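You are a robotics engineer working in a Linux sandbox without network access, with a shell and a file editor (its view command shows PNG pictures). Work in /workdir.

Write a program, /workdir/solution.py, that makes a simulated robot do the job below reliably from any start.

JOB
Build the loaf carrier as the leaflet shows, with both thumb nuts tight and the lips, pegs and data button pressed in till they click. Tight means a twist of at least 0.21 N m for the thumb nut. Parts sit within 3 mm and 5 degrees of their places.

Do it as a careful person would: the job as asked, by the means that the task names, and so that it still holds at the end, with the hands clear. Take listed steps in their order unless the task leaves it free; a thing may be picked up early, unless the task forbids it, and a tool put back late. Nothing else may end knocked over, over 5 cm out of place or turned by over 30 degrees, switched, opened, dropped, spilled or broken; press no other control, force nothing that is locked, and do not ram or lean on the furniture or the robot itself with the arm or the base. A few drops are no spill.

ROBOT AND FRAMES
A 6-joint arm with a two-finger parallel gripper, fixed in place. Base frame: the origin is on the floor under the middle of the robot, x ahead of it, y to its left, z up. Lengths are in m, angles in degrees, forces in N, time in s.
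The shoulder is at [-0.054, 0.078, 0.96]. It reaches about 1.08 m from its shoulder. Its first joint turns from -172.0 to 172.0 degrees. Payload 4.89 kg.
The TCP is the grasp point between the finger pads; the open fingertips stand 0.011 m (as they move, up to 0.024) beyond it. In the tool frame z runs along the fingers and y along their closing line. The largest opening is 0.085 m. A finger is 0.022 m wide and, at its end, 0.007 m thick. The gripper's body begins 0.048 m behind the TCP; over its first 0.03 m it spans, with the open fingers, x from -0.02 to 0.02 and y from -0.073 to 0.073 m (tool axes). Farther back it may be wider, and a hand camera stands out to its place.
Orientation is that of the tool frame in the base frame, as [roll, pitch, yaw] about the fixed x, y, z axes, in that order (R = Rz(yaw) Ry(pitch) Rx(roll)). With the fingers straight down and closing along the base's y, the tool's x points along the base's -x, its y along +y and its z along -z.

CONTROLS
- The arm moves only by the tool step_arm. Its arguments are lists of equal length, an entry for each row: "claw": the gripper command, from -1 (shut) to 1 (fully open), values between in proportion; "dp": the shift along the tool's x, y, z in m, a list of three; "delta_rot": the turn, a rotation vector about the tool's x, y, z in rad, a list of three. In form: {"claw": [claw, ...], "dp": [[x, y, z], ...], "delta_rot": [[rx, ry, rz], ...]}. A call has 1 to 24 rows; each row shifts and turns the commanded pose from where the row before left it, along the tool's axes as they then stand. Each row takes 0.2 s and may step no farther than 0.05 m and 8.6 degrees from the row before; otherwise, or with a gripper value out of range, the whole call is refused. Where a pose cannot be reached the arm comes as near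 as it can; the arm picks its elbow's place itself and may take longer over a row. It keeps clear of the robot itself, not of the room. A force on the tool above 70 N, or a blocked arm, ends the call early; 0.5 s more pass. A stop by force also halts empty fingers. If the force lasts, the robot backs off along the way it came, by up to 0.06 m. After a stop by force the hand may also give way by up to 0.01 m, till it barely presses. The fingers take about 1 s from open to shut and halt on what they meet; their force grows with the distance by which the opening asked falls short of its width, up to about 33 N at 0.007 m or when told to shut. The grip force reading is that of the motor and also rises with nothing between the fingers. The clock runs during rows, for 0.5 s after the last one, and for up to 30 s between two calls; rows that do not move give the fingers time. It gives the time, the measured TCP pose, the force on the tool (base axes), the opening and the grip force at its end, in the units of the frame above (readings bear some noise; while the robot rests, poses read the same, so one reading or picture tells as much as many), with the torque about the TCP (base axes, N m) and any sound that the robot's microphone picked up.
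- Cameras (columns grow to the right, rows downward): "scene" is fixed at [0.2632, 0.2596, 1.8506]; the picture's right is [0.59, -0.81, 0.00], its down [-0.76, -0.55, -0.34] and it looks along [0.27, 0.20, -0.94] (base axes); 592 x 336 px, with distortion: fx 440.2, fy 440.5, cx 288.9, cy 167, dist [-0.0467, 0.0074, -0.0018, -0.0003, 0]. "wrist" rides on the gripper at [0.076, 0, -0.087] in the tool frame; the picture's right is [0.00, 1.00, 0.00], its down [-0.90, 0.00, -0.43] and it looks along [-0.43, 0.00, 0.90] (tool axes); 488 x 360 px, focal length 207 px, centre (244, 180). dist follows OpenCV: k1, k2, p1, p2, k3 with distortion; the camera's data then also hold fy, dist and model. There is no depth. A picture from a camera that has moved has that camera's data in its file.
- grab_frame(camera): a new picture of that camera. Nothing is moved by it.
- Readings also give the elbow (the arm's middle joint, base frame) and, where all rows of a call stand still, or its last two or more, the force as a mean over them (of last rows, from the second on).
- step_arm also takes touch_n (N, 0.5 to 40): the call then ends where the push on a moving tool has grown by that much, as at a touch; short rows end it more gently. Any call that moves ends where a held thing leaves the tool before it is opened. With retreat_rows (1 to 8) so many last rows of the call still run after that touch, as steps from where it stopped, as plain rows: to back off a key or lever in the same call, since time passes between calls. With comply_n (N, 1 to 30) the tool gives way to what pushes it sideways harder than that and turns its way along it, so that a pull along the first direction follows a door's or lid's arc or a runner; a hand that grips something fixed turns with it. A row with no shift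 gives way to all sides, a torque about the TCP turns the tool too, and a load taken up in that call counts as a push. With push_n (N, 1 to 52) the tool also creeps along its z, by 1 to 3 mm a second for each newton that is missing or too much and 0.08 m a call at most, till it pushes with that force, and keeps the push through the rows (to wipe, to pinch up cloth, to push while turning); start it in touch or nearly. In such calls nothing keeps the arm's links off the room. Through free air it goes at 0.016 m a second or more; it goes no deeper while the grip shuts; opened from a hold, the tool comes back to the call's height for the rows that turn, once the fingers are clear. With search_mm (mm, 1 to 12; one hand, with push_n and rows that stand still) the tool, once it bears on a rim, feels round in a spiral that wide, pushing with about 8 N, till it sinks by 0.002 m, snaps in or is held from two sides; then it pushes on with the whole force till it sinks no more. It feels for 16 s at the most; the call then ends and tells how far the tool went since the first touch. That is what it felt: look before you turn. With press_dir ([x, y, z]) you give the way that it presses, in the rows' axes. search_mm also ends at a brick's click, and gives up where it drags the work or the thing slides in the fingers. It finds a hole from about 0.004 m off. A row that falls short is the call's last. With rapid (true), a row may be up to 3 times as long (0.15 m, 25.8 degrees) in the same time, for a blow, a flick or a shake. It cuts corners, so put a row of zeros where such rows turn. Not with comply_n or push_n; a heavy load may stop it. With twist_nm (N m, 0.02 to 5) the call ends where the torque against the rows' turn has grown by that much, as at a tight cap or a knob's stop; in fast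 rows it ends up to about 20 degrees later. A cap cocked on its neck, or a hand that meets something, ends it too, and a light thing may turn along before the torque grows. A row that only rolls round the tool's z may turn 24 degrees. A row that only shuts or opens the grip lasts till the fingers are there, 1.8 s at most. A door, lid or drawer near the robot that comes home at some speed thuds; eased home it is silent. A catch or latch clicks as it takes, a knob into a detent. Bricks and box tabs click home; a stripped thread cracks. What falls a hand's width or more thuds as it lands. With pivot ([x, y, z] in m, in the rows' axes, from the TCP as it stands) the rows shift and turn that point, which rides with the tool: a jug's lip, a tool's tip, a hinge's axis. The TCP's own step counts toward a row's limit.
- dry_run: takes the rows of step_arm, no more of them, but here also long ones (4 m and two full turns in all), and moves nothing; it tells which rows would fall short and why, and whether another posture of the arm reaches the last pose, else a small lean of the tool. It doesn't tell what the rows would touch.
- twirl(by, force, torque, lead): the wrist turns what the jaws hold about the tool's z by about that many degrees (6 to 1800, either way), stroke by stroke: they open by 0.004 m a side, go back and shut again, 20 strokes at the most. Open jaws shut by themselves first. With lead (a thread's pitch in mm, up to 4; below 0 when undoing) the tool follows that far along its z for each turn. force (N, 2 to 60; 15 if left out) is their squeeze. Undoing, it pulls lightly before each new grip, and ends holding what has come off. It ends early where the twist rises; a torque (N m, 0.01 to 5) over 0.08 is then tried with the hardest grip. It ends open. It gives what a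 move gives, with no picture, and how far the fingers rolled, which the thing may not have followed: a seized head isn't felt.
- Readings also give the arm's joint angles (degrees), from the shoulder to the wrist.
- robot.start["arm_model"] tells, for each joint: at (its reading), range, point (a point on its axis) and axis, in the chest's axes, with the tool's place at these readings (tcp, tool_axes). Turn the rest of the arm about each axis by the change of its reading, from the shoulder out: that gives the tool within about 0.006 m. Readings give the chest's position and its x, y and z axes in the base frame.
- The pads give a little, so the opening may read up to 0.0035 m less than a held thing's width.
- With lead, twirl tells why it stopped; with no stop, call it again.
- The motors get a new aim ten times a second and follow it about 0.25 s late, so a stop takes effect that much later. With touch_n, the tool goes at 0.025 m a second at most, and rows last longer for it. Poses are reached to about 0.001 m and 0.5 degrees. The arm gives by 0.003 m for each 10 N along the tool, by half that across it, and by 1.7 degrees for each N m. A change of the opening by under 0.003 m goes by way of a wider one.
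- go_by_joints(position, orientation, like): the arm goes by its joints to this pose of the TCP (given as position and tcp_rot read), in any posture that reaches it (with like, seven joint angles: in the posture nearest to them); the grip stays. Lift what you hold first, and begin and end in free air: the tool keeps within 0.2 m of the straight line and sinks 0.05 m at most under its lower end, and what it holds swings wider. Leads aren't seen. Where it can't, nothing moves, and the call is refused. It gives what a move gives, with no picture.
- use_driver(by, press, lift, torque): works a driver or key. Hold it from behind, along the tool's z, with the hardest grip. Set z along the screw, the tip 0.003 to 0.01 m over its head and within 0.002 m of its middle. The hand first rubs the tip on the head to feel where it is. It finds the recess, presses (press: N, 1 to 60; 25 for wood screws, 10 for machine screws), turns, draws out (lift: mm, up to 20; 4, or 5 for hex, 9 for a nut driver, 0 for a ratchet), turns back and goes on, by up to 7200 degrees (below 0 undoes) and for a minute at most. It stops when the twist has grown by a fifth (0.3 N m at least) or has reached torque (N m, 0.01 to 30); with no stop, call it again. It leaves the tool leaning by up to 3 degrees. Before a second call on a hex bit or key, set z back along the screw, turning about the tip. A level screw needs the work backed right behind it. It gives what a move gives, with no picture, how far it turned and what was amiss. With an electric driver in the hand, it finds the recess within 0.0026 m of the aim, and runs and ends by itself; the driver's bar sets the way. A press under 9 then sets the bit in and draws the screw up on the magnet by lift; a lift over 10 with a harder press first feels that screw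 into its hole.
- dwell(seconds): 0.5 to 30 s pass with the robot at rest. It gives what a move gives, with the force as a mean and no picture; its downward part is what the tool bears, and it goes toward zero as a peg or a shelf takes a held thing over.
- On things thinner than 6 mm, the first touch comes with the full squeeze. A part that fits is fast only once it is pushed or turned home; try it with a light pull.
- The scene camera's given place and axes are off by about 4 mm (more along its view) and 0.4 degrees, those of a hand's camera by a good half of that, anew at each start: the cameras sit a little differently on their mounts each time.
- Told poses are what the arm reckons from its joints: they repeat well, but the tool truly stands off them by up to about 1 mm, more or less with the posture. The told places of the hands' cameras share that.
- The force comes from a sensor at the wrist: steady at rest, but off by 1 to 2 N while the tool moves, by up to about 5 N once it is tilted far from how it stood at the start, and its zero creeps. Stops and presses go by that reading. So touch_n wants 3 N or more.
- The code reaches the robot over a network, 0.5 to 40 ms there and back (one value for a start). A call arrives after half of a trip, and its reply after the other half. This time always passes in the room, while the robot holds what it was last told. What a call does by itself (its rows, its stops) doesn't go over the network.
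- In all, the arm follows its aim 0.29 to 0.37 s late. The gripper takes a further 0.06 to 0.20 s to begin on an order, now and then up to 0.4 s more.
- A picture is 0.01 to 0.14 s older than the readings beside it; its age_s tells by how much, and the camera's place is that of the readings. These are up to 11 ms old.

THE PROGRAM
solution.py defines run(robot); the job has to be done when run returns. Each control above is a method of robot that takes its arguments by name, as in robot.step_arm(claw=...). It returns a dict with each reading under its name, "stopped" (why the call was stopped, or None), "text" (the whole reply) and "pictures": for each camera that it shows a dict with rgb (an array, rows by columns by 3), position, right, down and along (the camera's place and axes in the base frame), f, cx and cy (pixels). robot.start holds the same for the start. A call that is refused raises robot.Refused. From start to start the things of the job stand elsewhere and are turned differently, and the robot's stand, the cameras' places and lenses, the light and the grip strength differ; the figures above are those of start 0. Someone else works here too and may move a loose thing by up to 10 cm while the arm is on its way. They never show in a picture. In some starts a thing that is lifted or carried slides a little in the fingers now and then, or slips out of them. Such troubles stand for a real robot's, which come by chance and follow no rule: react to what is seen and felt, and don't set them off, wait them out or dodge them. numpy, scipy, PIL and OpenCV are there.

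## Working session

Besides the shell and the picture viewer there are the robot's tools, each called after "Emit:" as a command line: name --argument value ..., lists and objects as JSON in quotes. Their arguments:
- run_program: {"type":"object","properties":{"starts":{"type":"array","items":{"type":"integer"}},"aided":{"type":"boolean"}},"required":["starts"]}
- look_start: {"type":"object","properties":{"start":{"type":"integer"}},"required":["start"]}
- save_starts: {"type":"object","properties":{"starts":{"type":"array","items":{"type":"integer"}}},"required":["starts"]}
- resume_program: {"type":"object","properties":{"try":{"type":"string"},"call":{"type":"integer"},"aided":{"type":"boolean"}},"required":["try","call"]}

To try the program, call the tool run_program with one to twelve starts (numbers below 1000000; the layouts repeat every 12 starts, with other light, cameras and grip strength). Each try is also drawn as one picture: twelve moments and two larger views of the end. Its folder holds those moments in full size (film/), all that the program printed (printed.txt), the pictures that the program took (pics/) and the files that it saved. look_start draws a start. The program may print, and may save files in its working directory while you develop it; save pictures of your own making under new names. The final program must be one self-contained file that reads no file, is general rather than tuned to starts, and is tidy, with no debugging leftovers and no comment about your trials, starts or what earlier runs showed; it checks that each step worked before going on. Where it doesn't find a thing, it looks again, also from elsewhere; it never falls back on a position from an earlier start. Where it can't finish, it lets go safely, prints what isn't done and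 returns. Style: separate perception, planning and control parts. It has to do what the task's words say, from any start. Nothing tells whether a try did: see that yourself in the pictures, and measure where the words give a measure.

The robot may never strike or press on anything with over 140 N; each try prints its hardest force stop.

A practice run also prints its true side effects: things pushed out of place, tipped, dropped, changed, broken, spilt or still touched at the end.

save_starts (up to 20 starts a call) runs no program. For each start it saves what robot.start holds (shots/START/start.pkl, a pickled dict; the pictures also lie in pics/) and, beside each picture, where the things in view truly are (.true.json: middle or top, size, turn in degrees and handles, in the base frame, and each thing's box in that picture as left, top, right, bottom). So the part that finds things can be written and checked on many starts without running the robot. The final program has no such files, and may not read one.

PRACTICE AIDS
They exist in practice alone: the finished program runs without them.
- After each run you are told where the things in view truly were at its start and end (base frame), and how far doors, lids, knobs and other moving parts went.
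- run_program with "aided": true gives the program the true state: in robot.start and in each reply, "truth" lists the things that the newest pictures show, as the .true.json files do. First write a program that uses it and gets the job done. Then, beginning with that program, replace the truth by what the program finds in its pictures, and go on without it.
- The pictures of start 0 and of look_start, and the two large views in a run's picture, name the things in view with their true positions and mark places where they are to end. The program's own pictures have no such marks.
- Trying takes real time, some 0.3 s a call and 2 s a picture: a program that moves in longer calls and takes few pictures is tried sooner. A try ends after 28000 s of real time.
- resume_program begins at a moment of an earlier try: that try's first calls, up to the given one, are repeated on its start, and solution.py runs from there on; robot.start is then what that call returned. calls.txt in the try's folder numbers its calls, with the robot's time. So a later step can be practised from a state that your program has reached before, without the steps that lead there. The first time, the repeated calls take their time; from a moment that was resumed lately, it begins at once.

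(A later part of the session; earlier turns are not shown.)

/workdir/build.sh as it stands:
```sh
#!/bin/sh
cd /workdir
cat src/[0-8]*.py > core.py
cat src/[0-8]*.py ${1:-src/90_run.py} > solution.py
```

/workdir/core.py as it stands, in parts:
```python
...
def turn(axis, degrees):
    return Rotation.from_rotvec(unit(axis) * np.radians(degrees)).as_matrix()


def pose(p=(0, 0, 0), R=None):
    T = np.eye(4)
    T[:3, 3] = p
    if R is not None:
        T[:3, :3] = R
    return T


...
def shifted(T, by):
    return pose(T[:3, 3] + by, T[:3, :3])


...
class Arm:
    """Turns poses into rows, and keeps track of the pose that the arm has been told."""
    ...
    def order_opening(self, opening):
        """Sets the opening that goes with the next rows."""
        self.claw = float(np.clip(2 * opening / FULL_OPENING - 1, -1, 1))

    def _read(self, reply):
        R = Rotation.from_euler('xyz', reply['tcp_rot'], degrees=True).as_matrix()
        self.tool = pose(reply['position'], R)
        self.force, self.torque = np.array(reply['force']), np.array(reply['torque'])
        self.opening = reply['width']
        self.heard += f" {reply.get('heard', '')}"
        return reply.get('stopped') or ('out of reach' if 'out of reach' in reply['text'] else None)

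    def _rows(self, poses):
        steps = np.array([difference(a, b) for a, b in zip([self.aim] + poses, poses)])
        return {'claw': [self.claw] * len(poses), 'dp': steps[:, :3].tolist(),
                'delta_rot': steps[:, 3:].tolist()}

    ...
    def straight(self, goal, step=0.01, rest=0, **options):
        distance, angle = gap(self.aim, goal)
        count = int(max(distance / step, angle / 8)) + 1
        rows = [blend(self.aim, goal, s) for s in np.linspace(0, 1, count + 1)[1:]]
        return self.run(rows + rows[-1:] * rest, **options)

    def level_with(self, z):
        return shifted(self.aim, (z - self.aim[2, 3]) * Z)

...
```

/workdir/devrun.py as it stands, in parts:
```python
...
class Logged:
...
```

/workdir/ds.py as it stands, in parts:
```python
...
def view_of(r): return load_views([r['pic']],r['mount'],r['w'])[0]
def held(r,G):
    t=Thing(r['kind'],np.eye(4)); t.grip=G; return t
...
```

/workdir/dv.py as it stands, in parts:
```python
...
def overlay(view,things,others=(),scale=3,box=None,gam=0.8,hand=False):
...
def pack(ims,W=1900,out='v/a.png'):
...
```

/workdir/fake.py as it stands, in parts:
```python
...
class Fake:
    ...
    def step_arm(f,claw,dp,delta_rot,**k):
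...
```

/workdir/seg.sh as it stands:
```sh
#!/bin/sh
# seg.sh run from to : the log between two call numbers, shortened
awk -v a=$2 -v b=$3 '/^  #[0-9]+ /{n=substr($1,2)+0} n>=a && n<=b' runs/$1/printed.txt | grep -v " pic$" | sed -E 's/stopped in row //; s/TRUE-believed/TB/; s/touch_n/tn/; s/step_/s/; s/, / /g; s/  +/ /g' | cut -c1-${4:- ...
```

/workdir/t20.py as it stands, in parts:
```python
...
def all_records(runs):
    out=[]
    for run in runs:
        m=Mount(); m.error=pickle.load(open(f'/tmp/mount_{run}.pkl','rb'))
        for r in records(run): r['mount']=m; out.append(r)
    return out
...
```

```bash
cd /workdir && ./seg.sh 017_start9 253 300 150 | grep -v "^ was" | grep -v "^ height\|^ floor\|^ recons\|^ found" | head -42; echo; ./seg.sh 017_start0 357 366 150 | grep -v "^ was"; echo;  ./seg.sh 017_start0 420 433 150 | grep -v "^ was"
```

```text
 hand slid=False end plate(hand) [ 8.6 -0. 104.1] [ 179.7 0.7 -179.9] m0.83 TB [ 0.1 0.1 -0.4] yaw -90.0 tilt 0
 #254 t431 s3 [ 590.2 315.4 1005. ] [179.5 -0.5 -179.8] F[0.4 -0.1 -2.1] T[0.0 0.08 0.0] w16.0 
 #255 t432 s2 [ 590.2 315.5 1005. ] [179.9 -0.8 -179.8] F[0.8 0.2 -2.5] T[-0.03 0.13 0.02] w16.0 
 lined [-0.1 -0.3 0.4] 0.27
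 #256 t435 s11 tn=7 [590.4 315. 985.4] [179.8 -0.7 -179.8] F[0.8 0.7 -0.4] T[-0.02 0.03 0.04] w16.0 
 left 125.0
 #257 t436 s21 tn=8 [590.3 315. 985.4] [179.9 -0.7 -179.8] F[0.6 0.4 -2.2] T[0.0 -0.07 0.02] w16.0 3: touch 
 left 125.0
 #258 t437 s22 tn=11 [590.2 315.1 985.3] [179.9 -0.6 -179.8] F[0.3 0.2 -1.1] T[0.01 -0.21 0.0] w16.0 3: touch 
 left 124.9
 #259 t438 s21 tn=14 [590.1 315.1 985.3] [179.9 -0.6 -179.8] F[1.3 0.6 -1.7] T[-0.07 -0.18 0.03] w16.0 3: touch 
 left 124.9
 #260 t439 s21 tn=18 [589.7 315.2 984.9] [179.9 -0.8 -179.9] F[0.4 0.4 -1.1] T[-0.05 -0.05 0.02] w16.0 4: touch 
 left 124.5
 #261 t441 s5 [ 589.7 315.3 1021. ] [179.9 -0.9 -179.9] F[0.2 -0.1 -2.5] T[0.04 0.04 -0.01] w16.0 
Setback: the end plate jams on its tie rod.
 #262 t442 s3 [ 589.8 315.3 1020.9] [179.9 -0.9 -179.9] F[-0.3 0.3 -2.9] T[-0.04 -0.04 -0.02] w16.0 
== t442 #262 REVIEW [580. 316. 756.]
== t442 #262 LOCATE_FLOOR
 #263 t445 s11 [566.6 239.6 943. ] [180.0 18.8 -179.8] F[-0.8 -0.9 -2.4] T[0.12 0.0 0.03] w16.0 
 #265 t449 s14 [566.7 -0.5 943.3] [179.9 18.9 -179.8] F[-0.8 -0.5 -2.0] T[0.07 0.02 0.03] w16.0 
 #267 t452 s10 [646.8 119.7 991.7] [179.8 -5.9 180.0] F[0.0 0.2 -2.4] T[-0.03 -0.02 0.01] w16.0 
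 #269 t456 s11 [ 644.6 299.9 1041.4] [-179.7 -6.2 166.3] F[0.1 0.3 -2.8] T[-0.04 0.01 0.03] w16.0 
 #271 t460 s17 [580.8 318.3 944.6] [179.9 13.9 -103.7] F[0.5 0.7 -2.0] T[-0.15 0.12 -0.01] w16.0 
 #273 t463 s8 [573.4 375. 895.1] [179.8 -3.1 -83.6] F[-0.5 0.3 -2.7] T[0.01 -0.04 0.02] w16.0 
 #275 t472 s23 [ 590.1 315.4 1021.5] [179.9 -0.8 -179.4] F[0.1 0.5 -2.6] T[-0.06 0.03 0.0] w16.0 
 hand slid=False end plate(hand) [ 8.6 0. 104.1] [ 179.7 0.7 -180. ] m0.84 TB [-0.2 -0.7 0.2] yaw -89.0 tilt 0
 #277 t474 s3 [ 590.4 315.8 1005.7] [179.9 -0.8 -179.9] F[-0.7 1.0 -2.6] T[-0.11 -0.09 0.01] w16.0 
 #278 t475 s2 [ 590.1 314.8 1005.1] [179.4 -0.7 -179.9] F[-0.4 0.6 -2.5] T[-0.09 -0.05 0.03] w16.0 
 lined [0.3 0.3 0.3] 0.29
 #279 t478 s11 tn=7 [590.4 315.2 986. ] [179.4 -0.8 -179.9] F[-0.3 0.2 -2.1] T[-0.06 -0.05 0.03] w16.0 
 left 125.6
 #280 t482 s21 tn=8 [590.7 315.6 880.4] [179.5 -0.8 -179.9] F[0.3 -0.1 -2.5] T[0.0 0.05 0.02] w16.0 
 left 20.0
 #281 t486 s13 tn=7 [590.7 315.7 860.8] [179.5 -0.8 -179.9] F[-0.1 -0.4 -2.0] T[-0.08 0.01 0.06] w16.0 13: touch 
 left 0.4
 #282 t487 s1 [590. 316.3 861. ] [179.5 -0.8 -179.9] F[0.5 0.3 0.1] T[-0.02 0.09 0.0] w24.3 
 #283 t489 s6 [590.9 315.7 905.6] [179.5 -0.8 -179.9] F[0.4 0.1 -0.6] T[-0.02 0.06 0.0] w24.3 
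== t489 #284 CARRY end plate [609.7 509.8 743.9] [ 0. -0. -0.2] m0.00 -> floor cost 0.1 lean 0 open 32
 #285 t492 s13 [618.7 510.4 893.1] [179.8 -0.1 -179.9] F[-0.1 0.4 0.3] T[-0.05 0.02 0.02] w32.3 
 track end plate [610. 510.3 743.9] [-0. -0. 0.] m0.89 TB [-0. -0.3 0.1] yaw -90.0 tilt 0
 #287 t494 s2 [618.8 510.2 882.3] [179.9 -0.1 -179.9] F[-0.4 0.1 0.4] T[0.0 -0.03 0.0] w32.3 

 hand slid=False end plate(hand) [ 20.3 -0.2 102.6] [-179.6 -7. 179.1] m0.76 TB [-2.5 0.5 -0. ] yaw -88.0 tilt 1
 floor 0.85 floor [647.7 425.1 756.4] [-0. -0. 2.8] m0.00 TB [-0.7 1.9 0.1] yaw -87.0 tilt 0
 #358 t591 s3 [ 645.6 621.3 1005.7] [-179.6 7.0 -178.2] F[0.4 0.1 -2.7] T[0.0 0.06 0.0] w16.0 
 #359 t592 s2 [ 645.6 621.3 1005.5] [-179.6 7.0 -178.2] F[0.4 0.0 -3.0] T[0.01 0.05 0.01] w16.0 
 lined [0.2 0.6 0.1] 0.18
 #360 t594 s11 tn=7 [645.6 622.6 986. ] [-179.7 7.3 -178.0] F[0.4 1.4 -2.1] T[0.14 0.02 0.06] w16.0 
 left 125.4
 #361 t596 s21 tn=8 [645.9 622.8 985. ] [-179.7 7.3 -178.0] F[0.0 0.6 -1.7] T[0.18 -0.02 0.06] w16.0 3: touch 
 left 124.4
 #362 t597 s21 tn=11 [645.7 622.5 984.9] [-179.9 7.5 -178.0] F[0.1 0.5 1.1] T[0.12 -0.08 0.03] w16.0 3: touch 
 left 124.3
 #363 t598 s21 tn=14 [645.7 622.6 984.9] [-179.8 7.6 -177.9] F[0.4 0.2 0.5] T[0.16 -0.09 0.03] w16.0 4: touch 
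 left 124.3
 #364 t599 s21 tn=18 [644.9 622.4 984.6] [-179.8 7.6 -177.9] F[-1.3 0.8 -0.9] T[0.16 0.18 0.04] w16.0 4: touch 
 left 124.0
 #365 t601 s5 [ 646. 622.1 1020.6] [-179.5 7.1 -177.8] F[0.3 0.0 -3.4] T[0.01 0.04 -0.01] w16.0 
Setback: the end plate jams on its tie rod.
 #366 t602 s3 [ 646. 622.1 1020.8] [-179.5 7.2 -177.8] F[0.7 0.2 -3.4] T[-0.03 0.1 -0.01] w16.0 
== t602 #366 REVIEW [638. 621. 756.]
== t602 #366 LOCATE_FLOOR

 hand slid=False end plate(hand) [ 20.2 -0.2 101.9] [-179.6 -7.2 179.1] m0.74 TB [-1.7 0.9 0.5] yaw -88.0 tilt 0
 floor 0.85 floor [647.9 425.4 756.5] [-0. -0. 2.8] m0.00 TB [-0.9 1.6 0. ] yaw -87.0 tilt 0
 #421 t710 s3 [ 644.9 622.4 1004.8] [-179.5 7.1 -178.1] F[0.9 -0.2 -3.0] T[0.04 0.13 0.02] w16.0 
 #422 t711 s2 [ 646.3 622. 1004.9] [-179.8 7.5 -178.2] F[0.3 -0.8 -2.9] T[0.11 0.07 0.02] w16.0 
 lined [-0.8 0.1 0.2] 0.29
 #423 t713 s11 tn=7 [ 645.8 621.7 1000.1] [-179.8 7.6 -178.2] F[0.2 -0.8 -2.0] T[0.13 -0.06 0.02] w16.0 6: touch 
 left 140.0
 #424 t714 s9 tn=10 [645.4 622. 999.6] [-179.9 7.5 -178.1] F[0.7 0.3 -2.6] T[0.15 0.05 0.03] w16.0 5: touch 
 left 139.5
 #425 t715 s1 [ 645.5 622.2 1005.3] [-179.8 7.5 -178.2] F[0.7 -0.4 -3.5] T[0.07 0.08 -0.01] w16.0 
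 #426 t716 s1 [ 644.2 622.6 1005.4] [-179.8 7.5 -178.1] F[0.7 -0.2 -3.0] T[0.03 0.1 0.0] w16.0 
 #427 t719 s11 tn=7 [645.5 622.5 984.8] [-179.9 7.5 -178.1] F[0.4 -0.1 -2.9] T[0.13 0.03 0.04] w16.0 
 left 124.7
 #428 t720 s21 tn=8 [645. 622.6 984.3] [-179.8 7.6 -178.1] F[0.6 -0.3 -1.3] T[0.13 0.0 0.02] w16.0 3: touch 
 left 124.2
 #429 t721 s21 tn=11 [644.8 622.6 984.2] [-179.9 7.6 -178.1] F[0.9 0.2 -1.3] T[0.09 0.0 0.0] w16.0 3: touch 
 left 124.1
 #430 t723 s21 tn=14 [645. 622.5 984.2] [-179.9 7.4 -178.1] F[-0.4 0.3 -0.6] T[0.18 0.15 0.05] w16.0 4: touch 
 left 124.1
 #431 t724 s21 tn=18 [644.6 622.8 983.8] [-179.8 7.6 -178.1] F[-0.1 -0.3 0.7] T[0.21 0.06 0.05] w16.0 4: touch 
 left 123.7
 #432 t726 s5 [ 645.2 622.2 1020.3] [-179.7 7.5 -178.2] F[0.4 -0.3 -3.8] T[0.05 0.03 -0.01] w16.0 
Setback: the end plate jams on its tie rod.
 #433 t727 s3 [ 645.2 622.3 1020.4] [-179.8 7.5 -178.2] F[0.4 -0.6 -4.0] T[0.09 0.04 -0.01] w16.0 
== t727 #433 REVIEW [638. 621. 756.]
== t727 #433 LOCATE_FLOOR
```

```bash
cd /workdir && cat labbuild.sh; cat > x1.py <<'EOF'

def run(robot):
    R=Logged(robot); arm=Arm(R); arm.order_opening(0.0)
    z0=0.8604; base=arm.tool.copy()
    left=lambda: (arm.tool[2,3]-z0)*1000
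    def at(x,y,h): return pose((base[0,3]+x/1000,base[1,3]+y/1000,z0+h/1000),base[:3,:3])
    def probe(x,y):
        arm.straight(arm.level_with(z0+0.128),0.004); arm.straight(at(x,y,128),rest=1)
        arm.straight(at(x,y,118),0.0012,touch_n=4)
        print('PROBE',x,y,((arm.tool-base)[:2,3]*1000).round(1),'left %.1f'%left()); return left()>122
    blocked=[(x,y) for x,y in [(0,0),(1,0),(2,0),(-1,0),(-2,0),(0,1),(0,2),(0,-1),(0,-2),(1,1),(-1,1),(1,-1),(-1,-1)] if probe(x,y)]
    def spiral(n,r,turns):
        s=np.linspace(0,1,n+1)[1:]; a=2*np.pi*turns*np.sqrt(s)
        return [shifted(arm.aim,(r*np.sqrt(k)*np.cos(b),r*np.sqrt(k)*np.sin(b),0)) for k,b in zip(s,a)]
    def star(r):
        return [shifted(arm.aim,turn(Z,a)@X*r*k) for a in (0,90,45,135) for k in (0.5,1,0,-0.5,-1,0)]
    for name in ('search','star','spiral'):
        for x,y in blocked[:6]:
            if not probe(x,y): continue
            t=R.t
            if name=='search':
                r=R.step_arm(**arm._rows([arm.aim]*2),push_n=3,search_mm=3); arm._read(r); arm.aim=arm.tool; print(r['text'][:300].replace('\n',' '))
            else: arm.run(star(0.0025) if name=='star' else spiral(24,0.0025,3),push_n=4)
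            print('RESULT',name,x,y,'left %.1f'%left(),'t %.1f'%(R.t-t))
EOF
sed '/^def run/,$d' devrun.py > /tmp/devhead.py; cat /tmp/devhead.py x1.py > /tmp/x.py; ./build.sh /tmp/x.py
```

```text
#!/bin/sh
# labbuild.sh START EXPFILE [state files...]
cd /workdir; S=$1; F=$2; shift; shift
python - "$S" "$@" > /tmp/pre.py <<'P'
import pickle,sys,os
st=pickle.load(open('shots/%s/start.pkl'%sys.argv[1],'rb'))
d={k:st[k] for k in ('arm_model','chest position','position','tcp_rot')}; d['wrist']={k:list(map(float,st['pictures']['wrist'][k])) for k in ('position','right','down','along')}
print('START=%r'%pickle.dumps(d)); print('STATES=%r'%{os.path.basename(f):open(f,'rb').read() for f in sys.argv[2:]})
P
cat oracle.txt /tmp/pre.py lab.py $F > /tmp/run.py; ./build.sh /tmp/run.py
```

Emit:
resume_program --try "017_start9" --call 256

```text
start 9: the program ran to its end; ended at 656 s after 107 calls; force stops 0; side effects: wc end1 is still touched; picture: runs/018_start9/film.png
truly, at the start (base frame, m): carrier floor middle [0.581, 0.12, 0.819], turned -90.0 degrees; end plate middle [0.61, 0.51, 0.802], turned -90.0 degrees; divider middle [0.44, 0.51, 0.787], turned -90.0 degrees; end plate middle [0.61, 0.43, 0.802], turned -90.0 degrees; divider middle [0.44, 0.43, 0.787], turned -90.0 degrees; fence rod middle [0.565, -0.162, 0.814], turned -90.0 degrees; fence rod middle [0.565, -0.22, 0.814], turned -90.0 degrees; fence rod middle [0.565, -0.278, 0.814], turned -90.0 degrees; fence rod middle [0.625, -0.162, 0.814], turned -90.0 degrees; fence rod middle [0.625, -0.22, 0.814], turned -90.0 degrees; fence rod middle [0.625, -0.278, 0.814], turned -90.0 degrees; top rail middle [0.405, 0.125, 0.756], turned -90.0 degrees; lip strip middle [0.655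, 0.358, 0.748], turned -172.0 degrees; lip strip middle [0.462, 0.259, 0.748], turned -74.0 degrees; lip strip middle [0.356, 0.229, 0.748], turned 88.0 degrees; thumb nut middle [0.624, -0.121, 0.749], turned 179.0 degrees
truly, at the end (base frame, m): carrier floor middle [0.581, 0.12, 0.819], turned -90.0 degrees; end plate middle [0.61, 0.51, 0.802], turned -90.0 degrees; divider middle [0.578, 0.056, 0.789], turned -90.0 degrees; end plate middle [0.582, 0.317, 0.94], turned -90.0 degrees; divider middle [0.577, 0.184, 0.789], turned -90.0 degrees; fence rod middle [0.565, -0.162, 0.814], turned -90.0 degrees; fence rod middle [0.565, -0.22, 0.814], turned -90.0 degrees; fence rod middle [0.565, -0.278, 0.814], turned -90.0 degrees; fence rod middle [0.625, -0.162, 0.814], turned -90.0 degrees; fence rod middle [0.625, -0.22, 0.814], turned -90.0 degrees; fence rod middle [0.625, -0.278, 0.814], turned -90.0 degrees; top rail middle [0.405, 0.125, 0.756], turned -90.0 degrees; lip strip middle [0.524, 0.12, 0.765], turned 91.0 degrees; lip strip middle [0.525, -0.008, 0.765], turned 90.0 degrees; lip strip middle [0.524, 0.248, 0.765], turned 90.0 degrees; lifting peg middle [0.493, -0.363, 0.758], turned 107.0 degrees
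ch_n=4 [591.2 315.3 985.1] [179.6, -0.9, -179.6] F[0.0, 0.7, -3.1] T[-0.12, 0.17, 0.01] w16.0 stopped in row 5: touch 
PROBE 1 0 [0.8 0.3] left 124.7
  #91 t621 step_24 push_n=4 [591.9 315.  985.4] [179.9, -1.4, -179.6] F[-6.4, -0.1, 2.1] T[-0.2, 0.43, -0.01] w16.0  
RESULT spiral 1 0 left 125.0 t 5.5
  #92 t622 step_1  [592.1 314.9 985.5] [179.8, -1.6, -179.7] F[-4.9, -1.3, -2.9] T[-0.15, 0.55, 0.0] w16.0  
  #93 t623 step_2  [590.4 315.5 986.1] [179.6, -0.4, -179.9] F[-3.8, 0.2, -2.4] T[-0.06, 0.26, -0.04] w16.0  
  #94 t625 step_9 touch_n=4 [590.2 315.7 984.9] [179.7, -0.4, -179.9] F[-2.6, -0.7, -3.2] T[-0.16, 0.25, -0.02] w16.0 stopped in row 5: touch 
PROBE -1 0 [-0.2  0.7] left 124.5
  #95 t630 step_24 push_n=4 [591.7 315.7 985.3] [179.7, -0.9, -179.9] F[-8.3, -0.9, 3.5] T[-0.18, 0.47, -0.03] w16.0  
RESULT spiral -1 0 left 124.9 t 5.5
  #96 t631 step_1  [591.9 315.4 985.5] [179.5, -1.0, -179.9] F[-6.6, 0.1, -5.4] T[-0.04, 0.5, 0.0] w16.0  
  #97 t632 step_2  [590.2 315.7 986.8] [179.7, 0.0, -179.9] F[-2.6, 0.9, -4.3] T[-0.06, 0.26, 0.02] w16.0  
  #98 t634 step_9 touch_n=4 [590.4 315.5 984.9] [179.8, -0.1, -179.9] F[-0.1, 0.9, -3.2] T[-0.13, 0.08, 0.0] w16.0 stopped in row 5: touch 
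PROBE -2 0 [0.  0.5] left 124.5
  #99 t639 step_24 push_n=4 [591.2 315.1 985.1] [179.9, -0.5, -180.0] F[-6.5, -0.8, 2.8] T[-0.17, 0.4, -0.03] w16.0  
RESULT spiral -2 0 left 124.7 t 5.5
  #100 t640 step_1  [591.7 315.6 985.8] [-180.0, -0.7, 179.9] F[-5.1, -0.2, -5.1] T[-0.1, 0.39, -0.01] w16.0  
  #101 t641 step_2  [591.2 316.1 986. ] [179.9, -0.4, -179.6] F[-3.9, -0.8, -3.6] T[-0.19, 0.3, -0.04] w16.0  
  #102 t642 step_9 touch_n=4 [591.2 316.1 985.3] [179.8, -0.4, -179.7] F[-2.3, -1.1, -3.0] T[-0.22, 0.19, -0.06] w16.0 stopped in row 4: touch 
PROBE 0 1 [0.8 1.1] left 124.9
  #103 t648 step_24 push_n=4 [592.  316.5 985.5] [179.9, -0.9, -179.7] F[-8.9, -0.1, 0.8] T[-0.24, 0.63, -0.05] w16.0  
RESULT spiral 0 1 left 125.1 t 5.5
  #104 t649 step_1  [592.5 316.3 985.7] [179.7, -1.2, -179.7] F[-7.3, -0.5, -3.2] T[-0.16, 0.66, -0.05] w16.0  
  #105 t650 step_2  [592.1 317.  985.7] [180.0, -0.9, -179.9] F[-5.5, -2.0, -4.2] T[-0.3, 0.49, -0.09] w16.0  
  #106 t651 step_9 touch_n=4 [591.8 316.8 985.5] [179.8, -0.8, -180.0] F[-2.8, -1.1, -2.4] T[-0.28, 0.22, -0.07] w16.0 stopped in row 4: touch 
PROBE 0 2 [1.4 1.8] left 125.1
  #107 t656 step_24 push_n=4 [592.8 316.7 985.6] [179.9, -1.1, -179.9] F[-10.2, -1.5, 0.7] T[-0.22, 0.7, -0.05] w16.0  
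RESULT spiral 0 2 left 125.2 t 5.5
```

```bash
cd /workdir && grep -vE "step_[12] +\[" runs/018_start9/printed.txt | sed -E 's/stopped in row //; s/, / /g; s/  +/ /g' | cut -c1-230 | head -64
```

```text
 #3 t438 step_9 touch_n=4 [590.6 315.1 985.5] [179.9 -0.8 -179.8] F[0.1 0.0 -2.5] T[-0.02 -0.07 0.02] w16.0 5: touch 
PROBE 0 0 [0.2 0.1] left 125.1
 #6 t442 step_9 touch_n=4 [590.5 315.2 985.5] [179.9 -0.8 -179.8] F[0.2 -0.2 -1.7] T[0.02 -0.01 0.0] w16.0 6: touch 
PROBE 1 0 [0.1 0.2] left 125.1
 #9 t446 step_9 touch_n=4 [591.9 315.5 978.4] [179.9 -0.9 -179.8] F[-0.1 0.5 -2.4] T[-0.08 0.03 0.04] w16.0 
PROBE 2 0 [1.5 0.5] left 118.0
 #10 t448 step_3 [592.1 315.5 988.4] [179.9 -0.8 -179.8] F[0.0 0.6 -2.9] T[-0.07 0.02 -0.01] w16.0 
 #12 t451 step_9 touch_n=4 [589.7 314.9 985.2] [179.8 -0.5 -179.8] F[2.2 0.8 -2.1] T[-0.08 -0.21 -0.01] w16.0 7: touch 
PROBE -1 0 [-0.7 -0.1] left 124.8
 #15 t454 step_9 touch_n=4 [589.6 315.1 985.2] [179.8 -0.4 -179.9] F[2.9 0.2 -2.3] T[-0.04 -0.2 0.02] w16.0 6: touch 
PROBE -2 0 [-0.8 0.1] left 124.8
 #18 t458 step_9 touch_n=4 [590.2 315.8 985.3] [179.8 -0.7 -179.9] F[0.6 0.5 -2.4] T[-0.06 0.04 0.02] w16.0 6: touch 
PROBE 0 1 [-0.2 0.8] left 124.9
 #21 t462 step_9 touch_n=4 [590.3 316.3 985.3] [179.8 -0.7 180.0] F[0.8 -0.9 -1.6] T[-0.11 -0.22 -0.02] w16.0 6: touch 
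PROBE 0 2 [-0.1 1.3] left 124.9
 #24 t465 step_9 touch_n=4 [590.4 314.5 985.4] [179.7 -1.0 -179.8] F[0.5 0.2 -2.2] T[0.13 -0.13 0.02] w16.0 6: touch 
PROBE 0 -1 [ 0. -0.5] left 125.0
 #27 t469 step_9 touch_n=4 [589.9 314. 985.3] [179.6 -0.8 -179.6] F[0.8 1.5 -2.3] T[0.03 -0.12 0.04] w16.0 6: touch 
PROBE 0 -2 [-0.5 -1. ] left 124.9
 #30 t473 step_9 touch_n=4 [590.9 315.8 985.6] [179.8 -1.0 -179.7] F[-0.2 0.2 -2.1] T[-0.03 -0.1 -0.01] w16.0 6: touch 
PROBE 1 1 [0.5 0.8] left 125.2
 #33 t477 step_9 touch_n=4 [589.6 315.8 985.2] [179.7 -0.7 -179.6] F[1.2 0.9 -2.0] T[-0.05 -0.19 0.01] w16.0 6: touch 
PROBE -1 1 [-0.8 0.8] left 124.8
 #36 t481 step_9 touch_n=4 [590.6 314.1 978.3] [179.6 -1.0 -179.6] F[0.3 1.1 -2.6] T[0.06 0.04 0.02] w16.0 
PROBE 1 -1 [ 0.2 -0.9] left 117.9
 #37 t482 step_3 [590.7 314.5 987.9] [179.8 -1.0 -179.7] F[-0.1 0.1 -2.8] T[0.0 -0.02 -0.01] w16.0 
 #39 t485 step_9 touch_n=4 [589. 314.1 984.9] [179.7 -0.4 -179.7] F[0.6 0.2 -3.1] T[-0.02 0.02 0.0] w16.0 7: touch 
PROBE -1 -1 [-1.4 -0.9] left 124.5
 #42 t490 step_9 touch_n=4 [590.5 315.2 978. ] [179.7 -1.1 -179.7] F[0.0 0.6 -2.6] T[-0.08 -0.01 0.02] w16.0 
PROBE 0 0 [0.1 0.2] left 117.6
 #43 t491 step_3 [590.6 315.2 987.9] [179.7 -1.1 -179.7] F[0.2 -0.2 -2.9] T[0.01 0.03 -0.02] w16.0 
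 #45 t494 step_9 touch_n=4 [590.7 315.1 978.2] [179.7 -1.1 -179.7] F[-0.1 0.1 -2.1] T[-0.01 0.0 0.0] w16.0 
PROBE 1 0 [0.3 0.1] left 117.8
 #46 t496 step_3 [590.9 315.3 988.2] [179.7 -1.1 -179.7] F[0.0 0.7 -3.5] T[-0.08 0.0 -0.02] w16.0 
 #48 t499 step_9 touch_n=4 [589.1 315.3 984.9] [179.7 -0.6 -179.7] F[0.5 0.1 -2.1] T[0.07 -0.06 0.01] w16.0 6: touch 
PROBE -1 0 [-1.3 0.3] left 124.5
 #49 t509 step_2 push_n=3 search_mm=3 [591.1 315.2 940.3] [180.0 -1.5 -179.6] F[1.7 0.3 -1.9] T[-0.07 -0.25 -0.02] w16.0 
t: 508.6 position: [0.5911 0.3152 0.9403] tcp_rot: [180.0 -1.5 -179.6] force: [1.7 0.3 -1.9] mean force: [0.58 0.54 -1.76] torque: [-0.07 -0.25 -0.02] width: 0.016 grip_force: 37.6 joint angles: [18.0 21.5 0.0 94.4 114.4 89.6 17.6
RESULT search -1 0 left 79.9 t 9.9
 #50 t512 step_13 [591.3 314.8 987.9] [-180.0 -2.0 -179.6] F[-0.3 0.1 -2.8] T[0.0 -0.04 0.0] w16.0 
 #52 t515 step_9 touch_n=4 [588.6 314.2 978.5] [179.6 -0.5 -179.6] F[3.0 1.1 -1.9] T[-0.08 -0.16 0.01] w16.0 
PROBE -2 0 [-1.8 -0.8] left 118.1
 #53 t517 step_3 [588.3 314. 987.5] [179.7 -0.6 -179.6] F[3.3 0.4 -4.5] T[0.0 -0.22 0.0] w16.0 
 #55 t520 step_9 touch_n=4 [589.9 315.5 984.8] [179.7 -0.9 -179.6] F[0.0 0.9 -2.6] T[-0.14 -0.06 0.01] w16.0 6: touch 
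PROBE 0 1 [-0.5 0.5] left 124.4
 #56 t530 step_2 push_n=3 search_mm=3 [589.9 314.6 939.5] [179.7 -1.1 -179.6] F[0.2 0.2 -2.6] T[-0.04 0.02 0.02] w16.0 
t: 529.8 position: [0.5899 0.3146 0.9395] tcp_rot: [179.7 -1.1 -179.6] force: [0.2 0.2 -2.6] mean force: [0.08 0.34 -2.08] torque: [-0.04 0.02 0.02] width: 0.016 grip_force: 37.9 joint angles: [17.9 21.1 0.0 95.1 115.3 89.4 17.5] 
RESULT search 0 1 left 79.1 t 10.3
 #57 t533 step_13 [589.3 314.8 988.8] [179.7 -1.1 -179.6] F[0.5 0.3 -3.6] T[-0.02 0.07 0.0] w16.0 
 #59 t536 step_9 touch_n=4 [589.3 316.5 984.8] [180.0 -0.9 179.8] F[0.0 -0.6 -3.3] T[0.0 -0.01 -0.01] w16.0 7: touch 
PROBE 0 2 [-1.1 1.5] left 124.4
 #60 t547 step_2 push_n=3 search_mm=3 [588.8 315.9 939.8] [179.8 -0.2 179.3] F[1.2 0.6 -2.6] T[0.0 -0.07 0.05] w16.0 
t: 547.0 position: [0.5888 0.3159 0.9398] tcp_rot: [179.8 -0.2 179.3] force: [1.2 0.6 -2.6] mean force: [-0.16 -0.07 -1.88] torque: [0.0 -0.07 0.05] width: 0.016 grip_force: 37.4 joint angles: [18.2 20.8 0.0 95.8 116.4 89.8 18.9] 
RESULT search 0 2 left 79.4 t 10.9
 #61 t550 step_13 [588.7 316. 987.8] [-179.8 0.1 179.3] F[0.1 0.6 -3.2] T[-0.08 0.03 -0.02] w16.0 
 #63 t553 step_9 touch_n=4 [589.4 315.5 984.5] [179.9 -0.4 -179.8] F[-0.8 1.0 -3.1] T[-0.08 0.11 0.0] w16.0 6: touch 
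PROBE 0 0 [-1. 0.5] left 124.1
 #64 t558 step_24 push_n=4 [589.2 315.6 984.5] [179.8 -0.2 -179.7] F[-2.6 1.7 1.7] T[0.02 -0.01 0.05] w16.0 
RESULT star 0 0 left 124.1 t 5.4
 #67 t562 step_9 touch_n=4 [591.8 315.2 986. ] [180.0 -1.5 -179.8] F[-3.0 0.1 -4.2] T[0.0 0.17 0.02] w16.0 4: touch 
PROBE 1 0 [1.4 0.2] left 125.6
 #68 t567 step_24 push_n=4 [591.3 315.2 985.1] [180.0 -1.2 -179.8] F[-3.7 0.4 0.0] T[-0.05 0.25 0.01] w16.0 
RESULT star 1 0 left 124.7 t 5.4
 #71 t571 step_9 touch_n=4 [589.6 314.6 984.6] [179.9 -0.3 -179.7] F[-0.4 0.4 -2.8] T[-0.08 0.0 -0.01] w16.0 6: touch 
```

```bash
cd /workdir && grep -E "RESULT|PROBE" runs/018_start9/printed.txt | tail -28 | tr '\n' ';'
```

```text
PROBE -2 0 [-1.8 -0.8] left 118.1;PROBE 0 1 [-0.5  0.5] left 124.4;RESULT search 0 1 left 79.1 t 10.3;PROBE 0 2 [-1.1  1.5] left 124.4;RESULT search 0 2 left 79.4 t 10.9;PROBE 0 0 [-1.   0.5] left 124.1;RESULT star 0 0 left 124.1 t 5.4;PROBE 1 0 [1.4 0.2] left 125.6;RESULT star 1 0 left 124.7 t 5.4;PROBE -1 0 [-0.8 -0.4] left 124.2;RESULT star -1 0 left 124.2 t 5.5;PROBE -2 0 [-1.5  0. ] left 124.4;RESULT star -2 0 left 96.6 t 5.5;PROBE 0 1 [-0.2  1. ] left 124.6;RESULT star 0 1 left 106.6 t 5.5;PROBE 0 2 [-0.3  0.8] left 124.4;RESULT star 0 2 left 108.0 t 5.5;PROBE 0 0 [0.2 0.9] left 117.8;PROBE 1 0 [0.8 0.3] left 124.7;RESULT spiral 1 0 left 125.0 t 5.5;PROBE -1 0 [-0.2  0.7] left 124.5;RESULT spiral -1 0 left 124.9 t 5.5;PROBE -2 0 [0.  0.5] left 124.5;RESULT spiral -2 0 left 124.7 t 5.5;PROBE 0 1 [0.8 1.1] left 124.9;RESULT spiral 0 1 left 125.1 t 5.5;PROBE 0 2 [1.4 1.8] left 125.1;RESULT spiral 0 2 left 125.2 t 5.5;
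```

```bash
cd /workdir && for s in 6 7; do a=$(grep "CARRY rail" runs/017_start$s/printed.txt | head -1 | sed -E 's/.*#([0-9]+) .*/\1/'); ./seg.sh 017_start$s $((a+7)) $((a+50)) 140 | awk '/CARRY nut/{exit} {print}' | grep -v "^ was"; echo; done
```

```text
 hand slid=False rail(hand) [ 0.7 0.1 18.8] [-179.6 -0. 89.9] m0.93 TB [0.4 0.6 0.7] yaw -90.0 tilt 0
 #329 t589 s15 [756.8 404.3 935.9] [-180.0 0.3 -77.7] F[0.2 0.1 -2.4] T[0.01 0.04 -0.01] w40.0 
 hand slid=False rail(hand) [ 0.7 0.1 18.9] [-179.6 -0. 89.9] m0.75 TB [0.5 0.2 0.1] yaw -78.0 tilt 0
 floor 0.85 floor [711.7 393.4 756.3] [ 0. -0. 12.3] m0.00 TB [0.3 0.6 0.2] yaw -78.0 tilt 0
 #331 t591 s3 [757.6 403.2 924. ] [-179.8 1.8 -77.7] F[-0.2 0.2 -2.4] T[-0.02 -0.01 -0.02] w40.0 
 #332 t592 s2 [756.6 403.4 923.7] [-179.9 1.8 -77.7] F[-0.1 0.6 -2.4] T[-0.06 0.02 -0.02] w40.0 
 lined [ 0.1 -0.2 0. ] 0.15
 #333 t593 s1 [756.5 403.5 920.5] [-179.9 1.8 -77.7] F[0.1 0.1 -2.5] T[-0.01 0.05 -0.01] w40.0 
 #334 t594 s1 [756.4 403.8 918.5] [-179.9 1.8 -77.7] F[0.3 0.0 -2.5] T[0.0 0.07 -0.01] w40.0 
 #335 t595 s1 [757.3 402.7 916.4] [-179.9 1.8 -77.7] F[0.3 -0.3 -2.8] T[0.05 0.08 -0.01] w40.0 
 #336 t596 s1 [757.2 402.8 914. ] [-179.9 1.8 -77.7] F[0.3 -0.1 -2.8] T[0.03 0.08 -0.02] w40.0 
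 #337 t597 s1 [757.5 402.9 913.3] [179.7 1.6 -77.7] F[0.4 -0.3 -2.7] T[0.04 0.08 -0.03] w40.0 
 #338 t598 s1 [756.2 403.3 912.2] [179.9 1.2 -77.7] F[0.7 -0.4 -2.3] T[0.12 0.07 -0.11] w40.0 
 #339 t599 s1 [756.4 403.3 910.8] [-179.9 0.8 -77.7] F[0.9 0.2 -3.2] T[-0.04 0.1 -0.11] w40.0 
 #340 t600 s1 [756.4 403.5 909.9] [-179.9 0.8 -77.7] F[0.4 -0.1 -2.3] T[0.0 0.09 0.0] w40.0 
 #341 t603 s13 tn=8 [756.9 403.4 892. ] [179.7 0.4 -77.8] F[0.1 0.2 -1.0] T[-0.13 -0.03 -0.01] w40.0 13: touch 
 left 0.8
 #342 t604 s1 [756.9 403.5 892. ] [179.7 0.4 -77.8] F[0.3 -0.1 0.8] T[0.01 0.07 -0.01] w47.5 
 #343 t606 s6 [756.4 403.6 936.7] [179.7 0.4 -77.8] F[0.3 -0.3 -0.1] T[0.04 0.09 -0.03] w47.5 
 floor 0.83 floor [711.3 393.5 756.3] [ 0. -0. 12.3] m0.00 TB [0.7 0.5 0.2] yaw -78.0 tilt 0
 height 1.2 rail [756.2 403.4 872.3] [ 0. -0. 12.3] m0.90 TB [0.8 0.6 0.7] yaw -78.0 tilt 0

 hand slid=False rail(hand) [ 0.3 0.3 18.9] [-179.8 -0. 90.1] m0.91 TB [ 1.2 0.4 -0.4] yaw -90.0 tilt 0
 #278 t496 s16 [694.6 375. 935.3] [180.0 0.1 -90.0] F[0.4 -0.7 -3.1] T[0.09 0.08 0.0] w40.0 
 hand slid=False rail(hand) [ 0.3 0.3 19. ] [-179.8 -0.1 90.1] m0.76 TB [1.2 0.5 0.4] yaw -90.0 tilt 0
 floor 0.85 floor [648.5 374.6 756.4] [-0. 0. -0.1] m0.00 TB [1.5 0.4 0.1] yaw -90.0 tilt 0
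 #280 t498 s3 [694. 374.3 923.2] [180.0 1.8 -90.0] F[0.6 -0.4 -3.1] T[0.05 0.12 0.0] w40.0 
 #281 t499 s2 [695.2 373.7 923.2] [180.0 1.8 -90.0] F[0.7 -0.6 -2.9] T[0.07 0.12 -0.02] w40.0 
 lined [-0.4 0.5 0.6] 0.26
 #282 t500 s1 [695.5 373.9 920.7] [180.0 1.8 -90.0] F[0.5 -0.9 -3.1] T[0.14 0.09 -0.01] w40.0 
 #283 t501 s1 [695.5 373.7 918.3] [180.0 1.8 -90.0] F[0.2 -1.1 -2.8] T[0.14 0.06 -0.01] w40.0 
 #284 t502 s1 [695.4 373.8 916.1] [180.0 1.8 -90.0] F[0.2 -0.8 -3.2] T[0.1 0.06 0.0] w40.0 
 #285 t503 s1 [694.9 373.7 914.6] [180.0 1.8 -90.0] F[0.4 -0.4 -3.2] T[0.05 0.07 -0.01] w40.0 
 #286 t504 s1 [695.2 373.9 913. ] [179.6 1.1 -90.0] F[0.5 -1.0 -3.2] T[0.12 0.09 0.01] w40.0 
 #287 t504 s1 [695. 374.5 911.9] [179.8 0.7 -90.0] F[0.6 -0.4 -3.2] T[0.06 0.12 0.0] w40.0 
 #288 t505 s1 [695.1 374.2 910.7] [179.8 0.7 -90.0] F[0.4 -0.6 -3.1] T[0.07 0.1 0.0] w40.0 
 #289 t506 s1 [694.9 374.3 909.7] [179.9 0.2 -90.0] F[0.3 -0.7 -3.1] T[0.08 0.07 0.01] w40.0 
 #290 t510 s13 tn=8 [695. 374.3 891.5] [179.9 0.2 -90.0] F[0.4 -0.9 -2.7] T[0.22 0.06 -0.01] w40.0 13: touch 
 left 0.2
 #291 t511 s1 [694.9 374.4 891.5] [179.9 0.2 -90.0] F[0.4 -0.8 0.0] T[0.1 0.09 0.0] w48.9 
 #292 t513 s6 [695.2 374.7 936.3] [179.9 0.2 -90.0] F[0.8 -0.3 -0.2] T[0.03 0.15 -0.04] w48.9 
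 floor 0.84 floor [648.4 375. 756.4] [-0. 0. -0.] m0.00 TB [1.6 0. 0.1] yaw -90.0 tilt 0
 height 0.0 rail [694.4 374.9 872.4] [-0. 0. -0.] m0.91 TB [0.6 0.1 0.6] yaw -90.0 tilt 0
```

```bash
cd /workdir && cat > t21.py <<'EOF'
from t20 import *
ims=[]
R=all_records(['017_start0','017_start9','017_start6','017_start7'])
sel=[]
for s in '0967':
    rr=[r for r in R if r['run'][-1]==s and r['kind']=='rod' and r['n']<2]
    sel+=[rr[0],rr[1]]
for box,S in (((224,228,260,276),7),((224,146,260,182),7)):
  for ov in (0,1):
    for r in sel:
        v=view_of(r); G=r['first'].copy()
        if r['run'][-1]=='0': G[0,3]+=0.0015
        ims.append(overlay(v,[held(r,G)]*ov,box=box,scale=S,gam=0.6))
pack(ims,W=2060)
EOF
python3 t21.py
```

```text
(no output)
```

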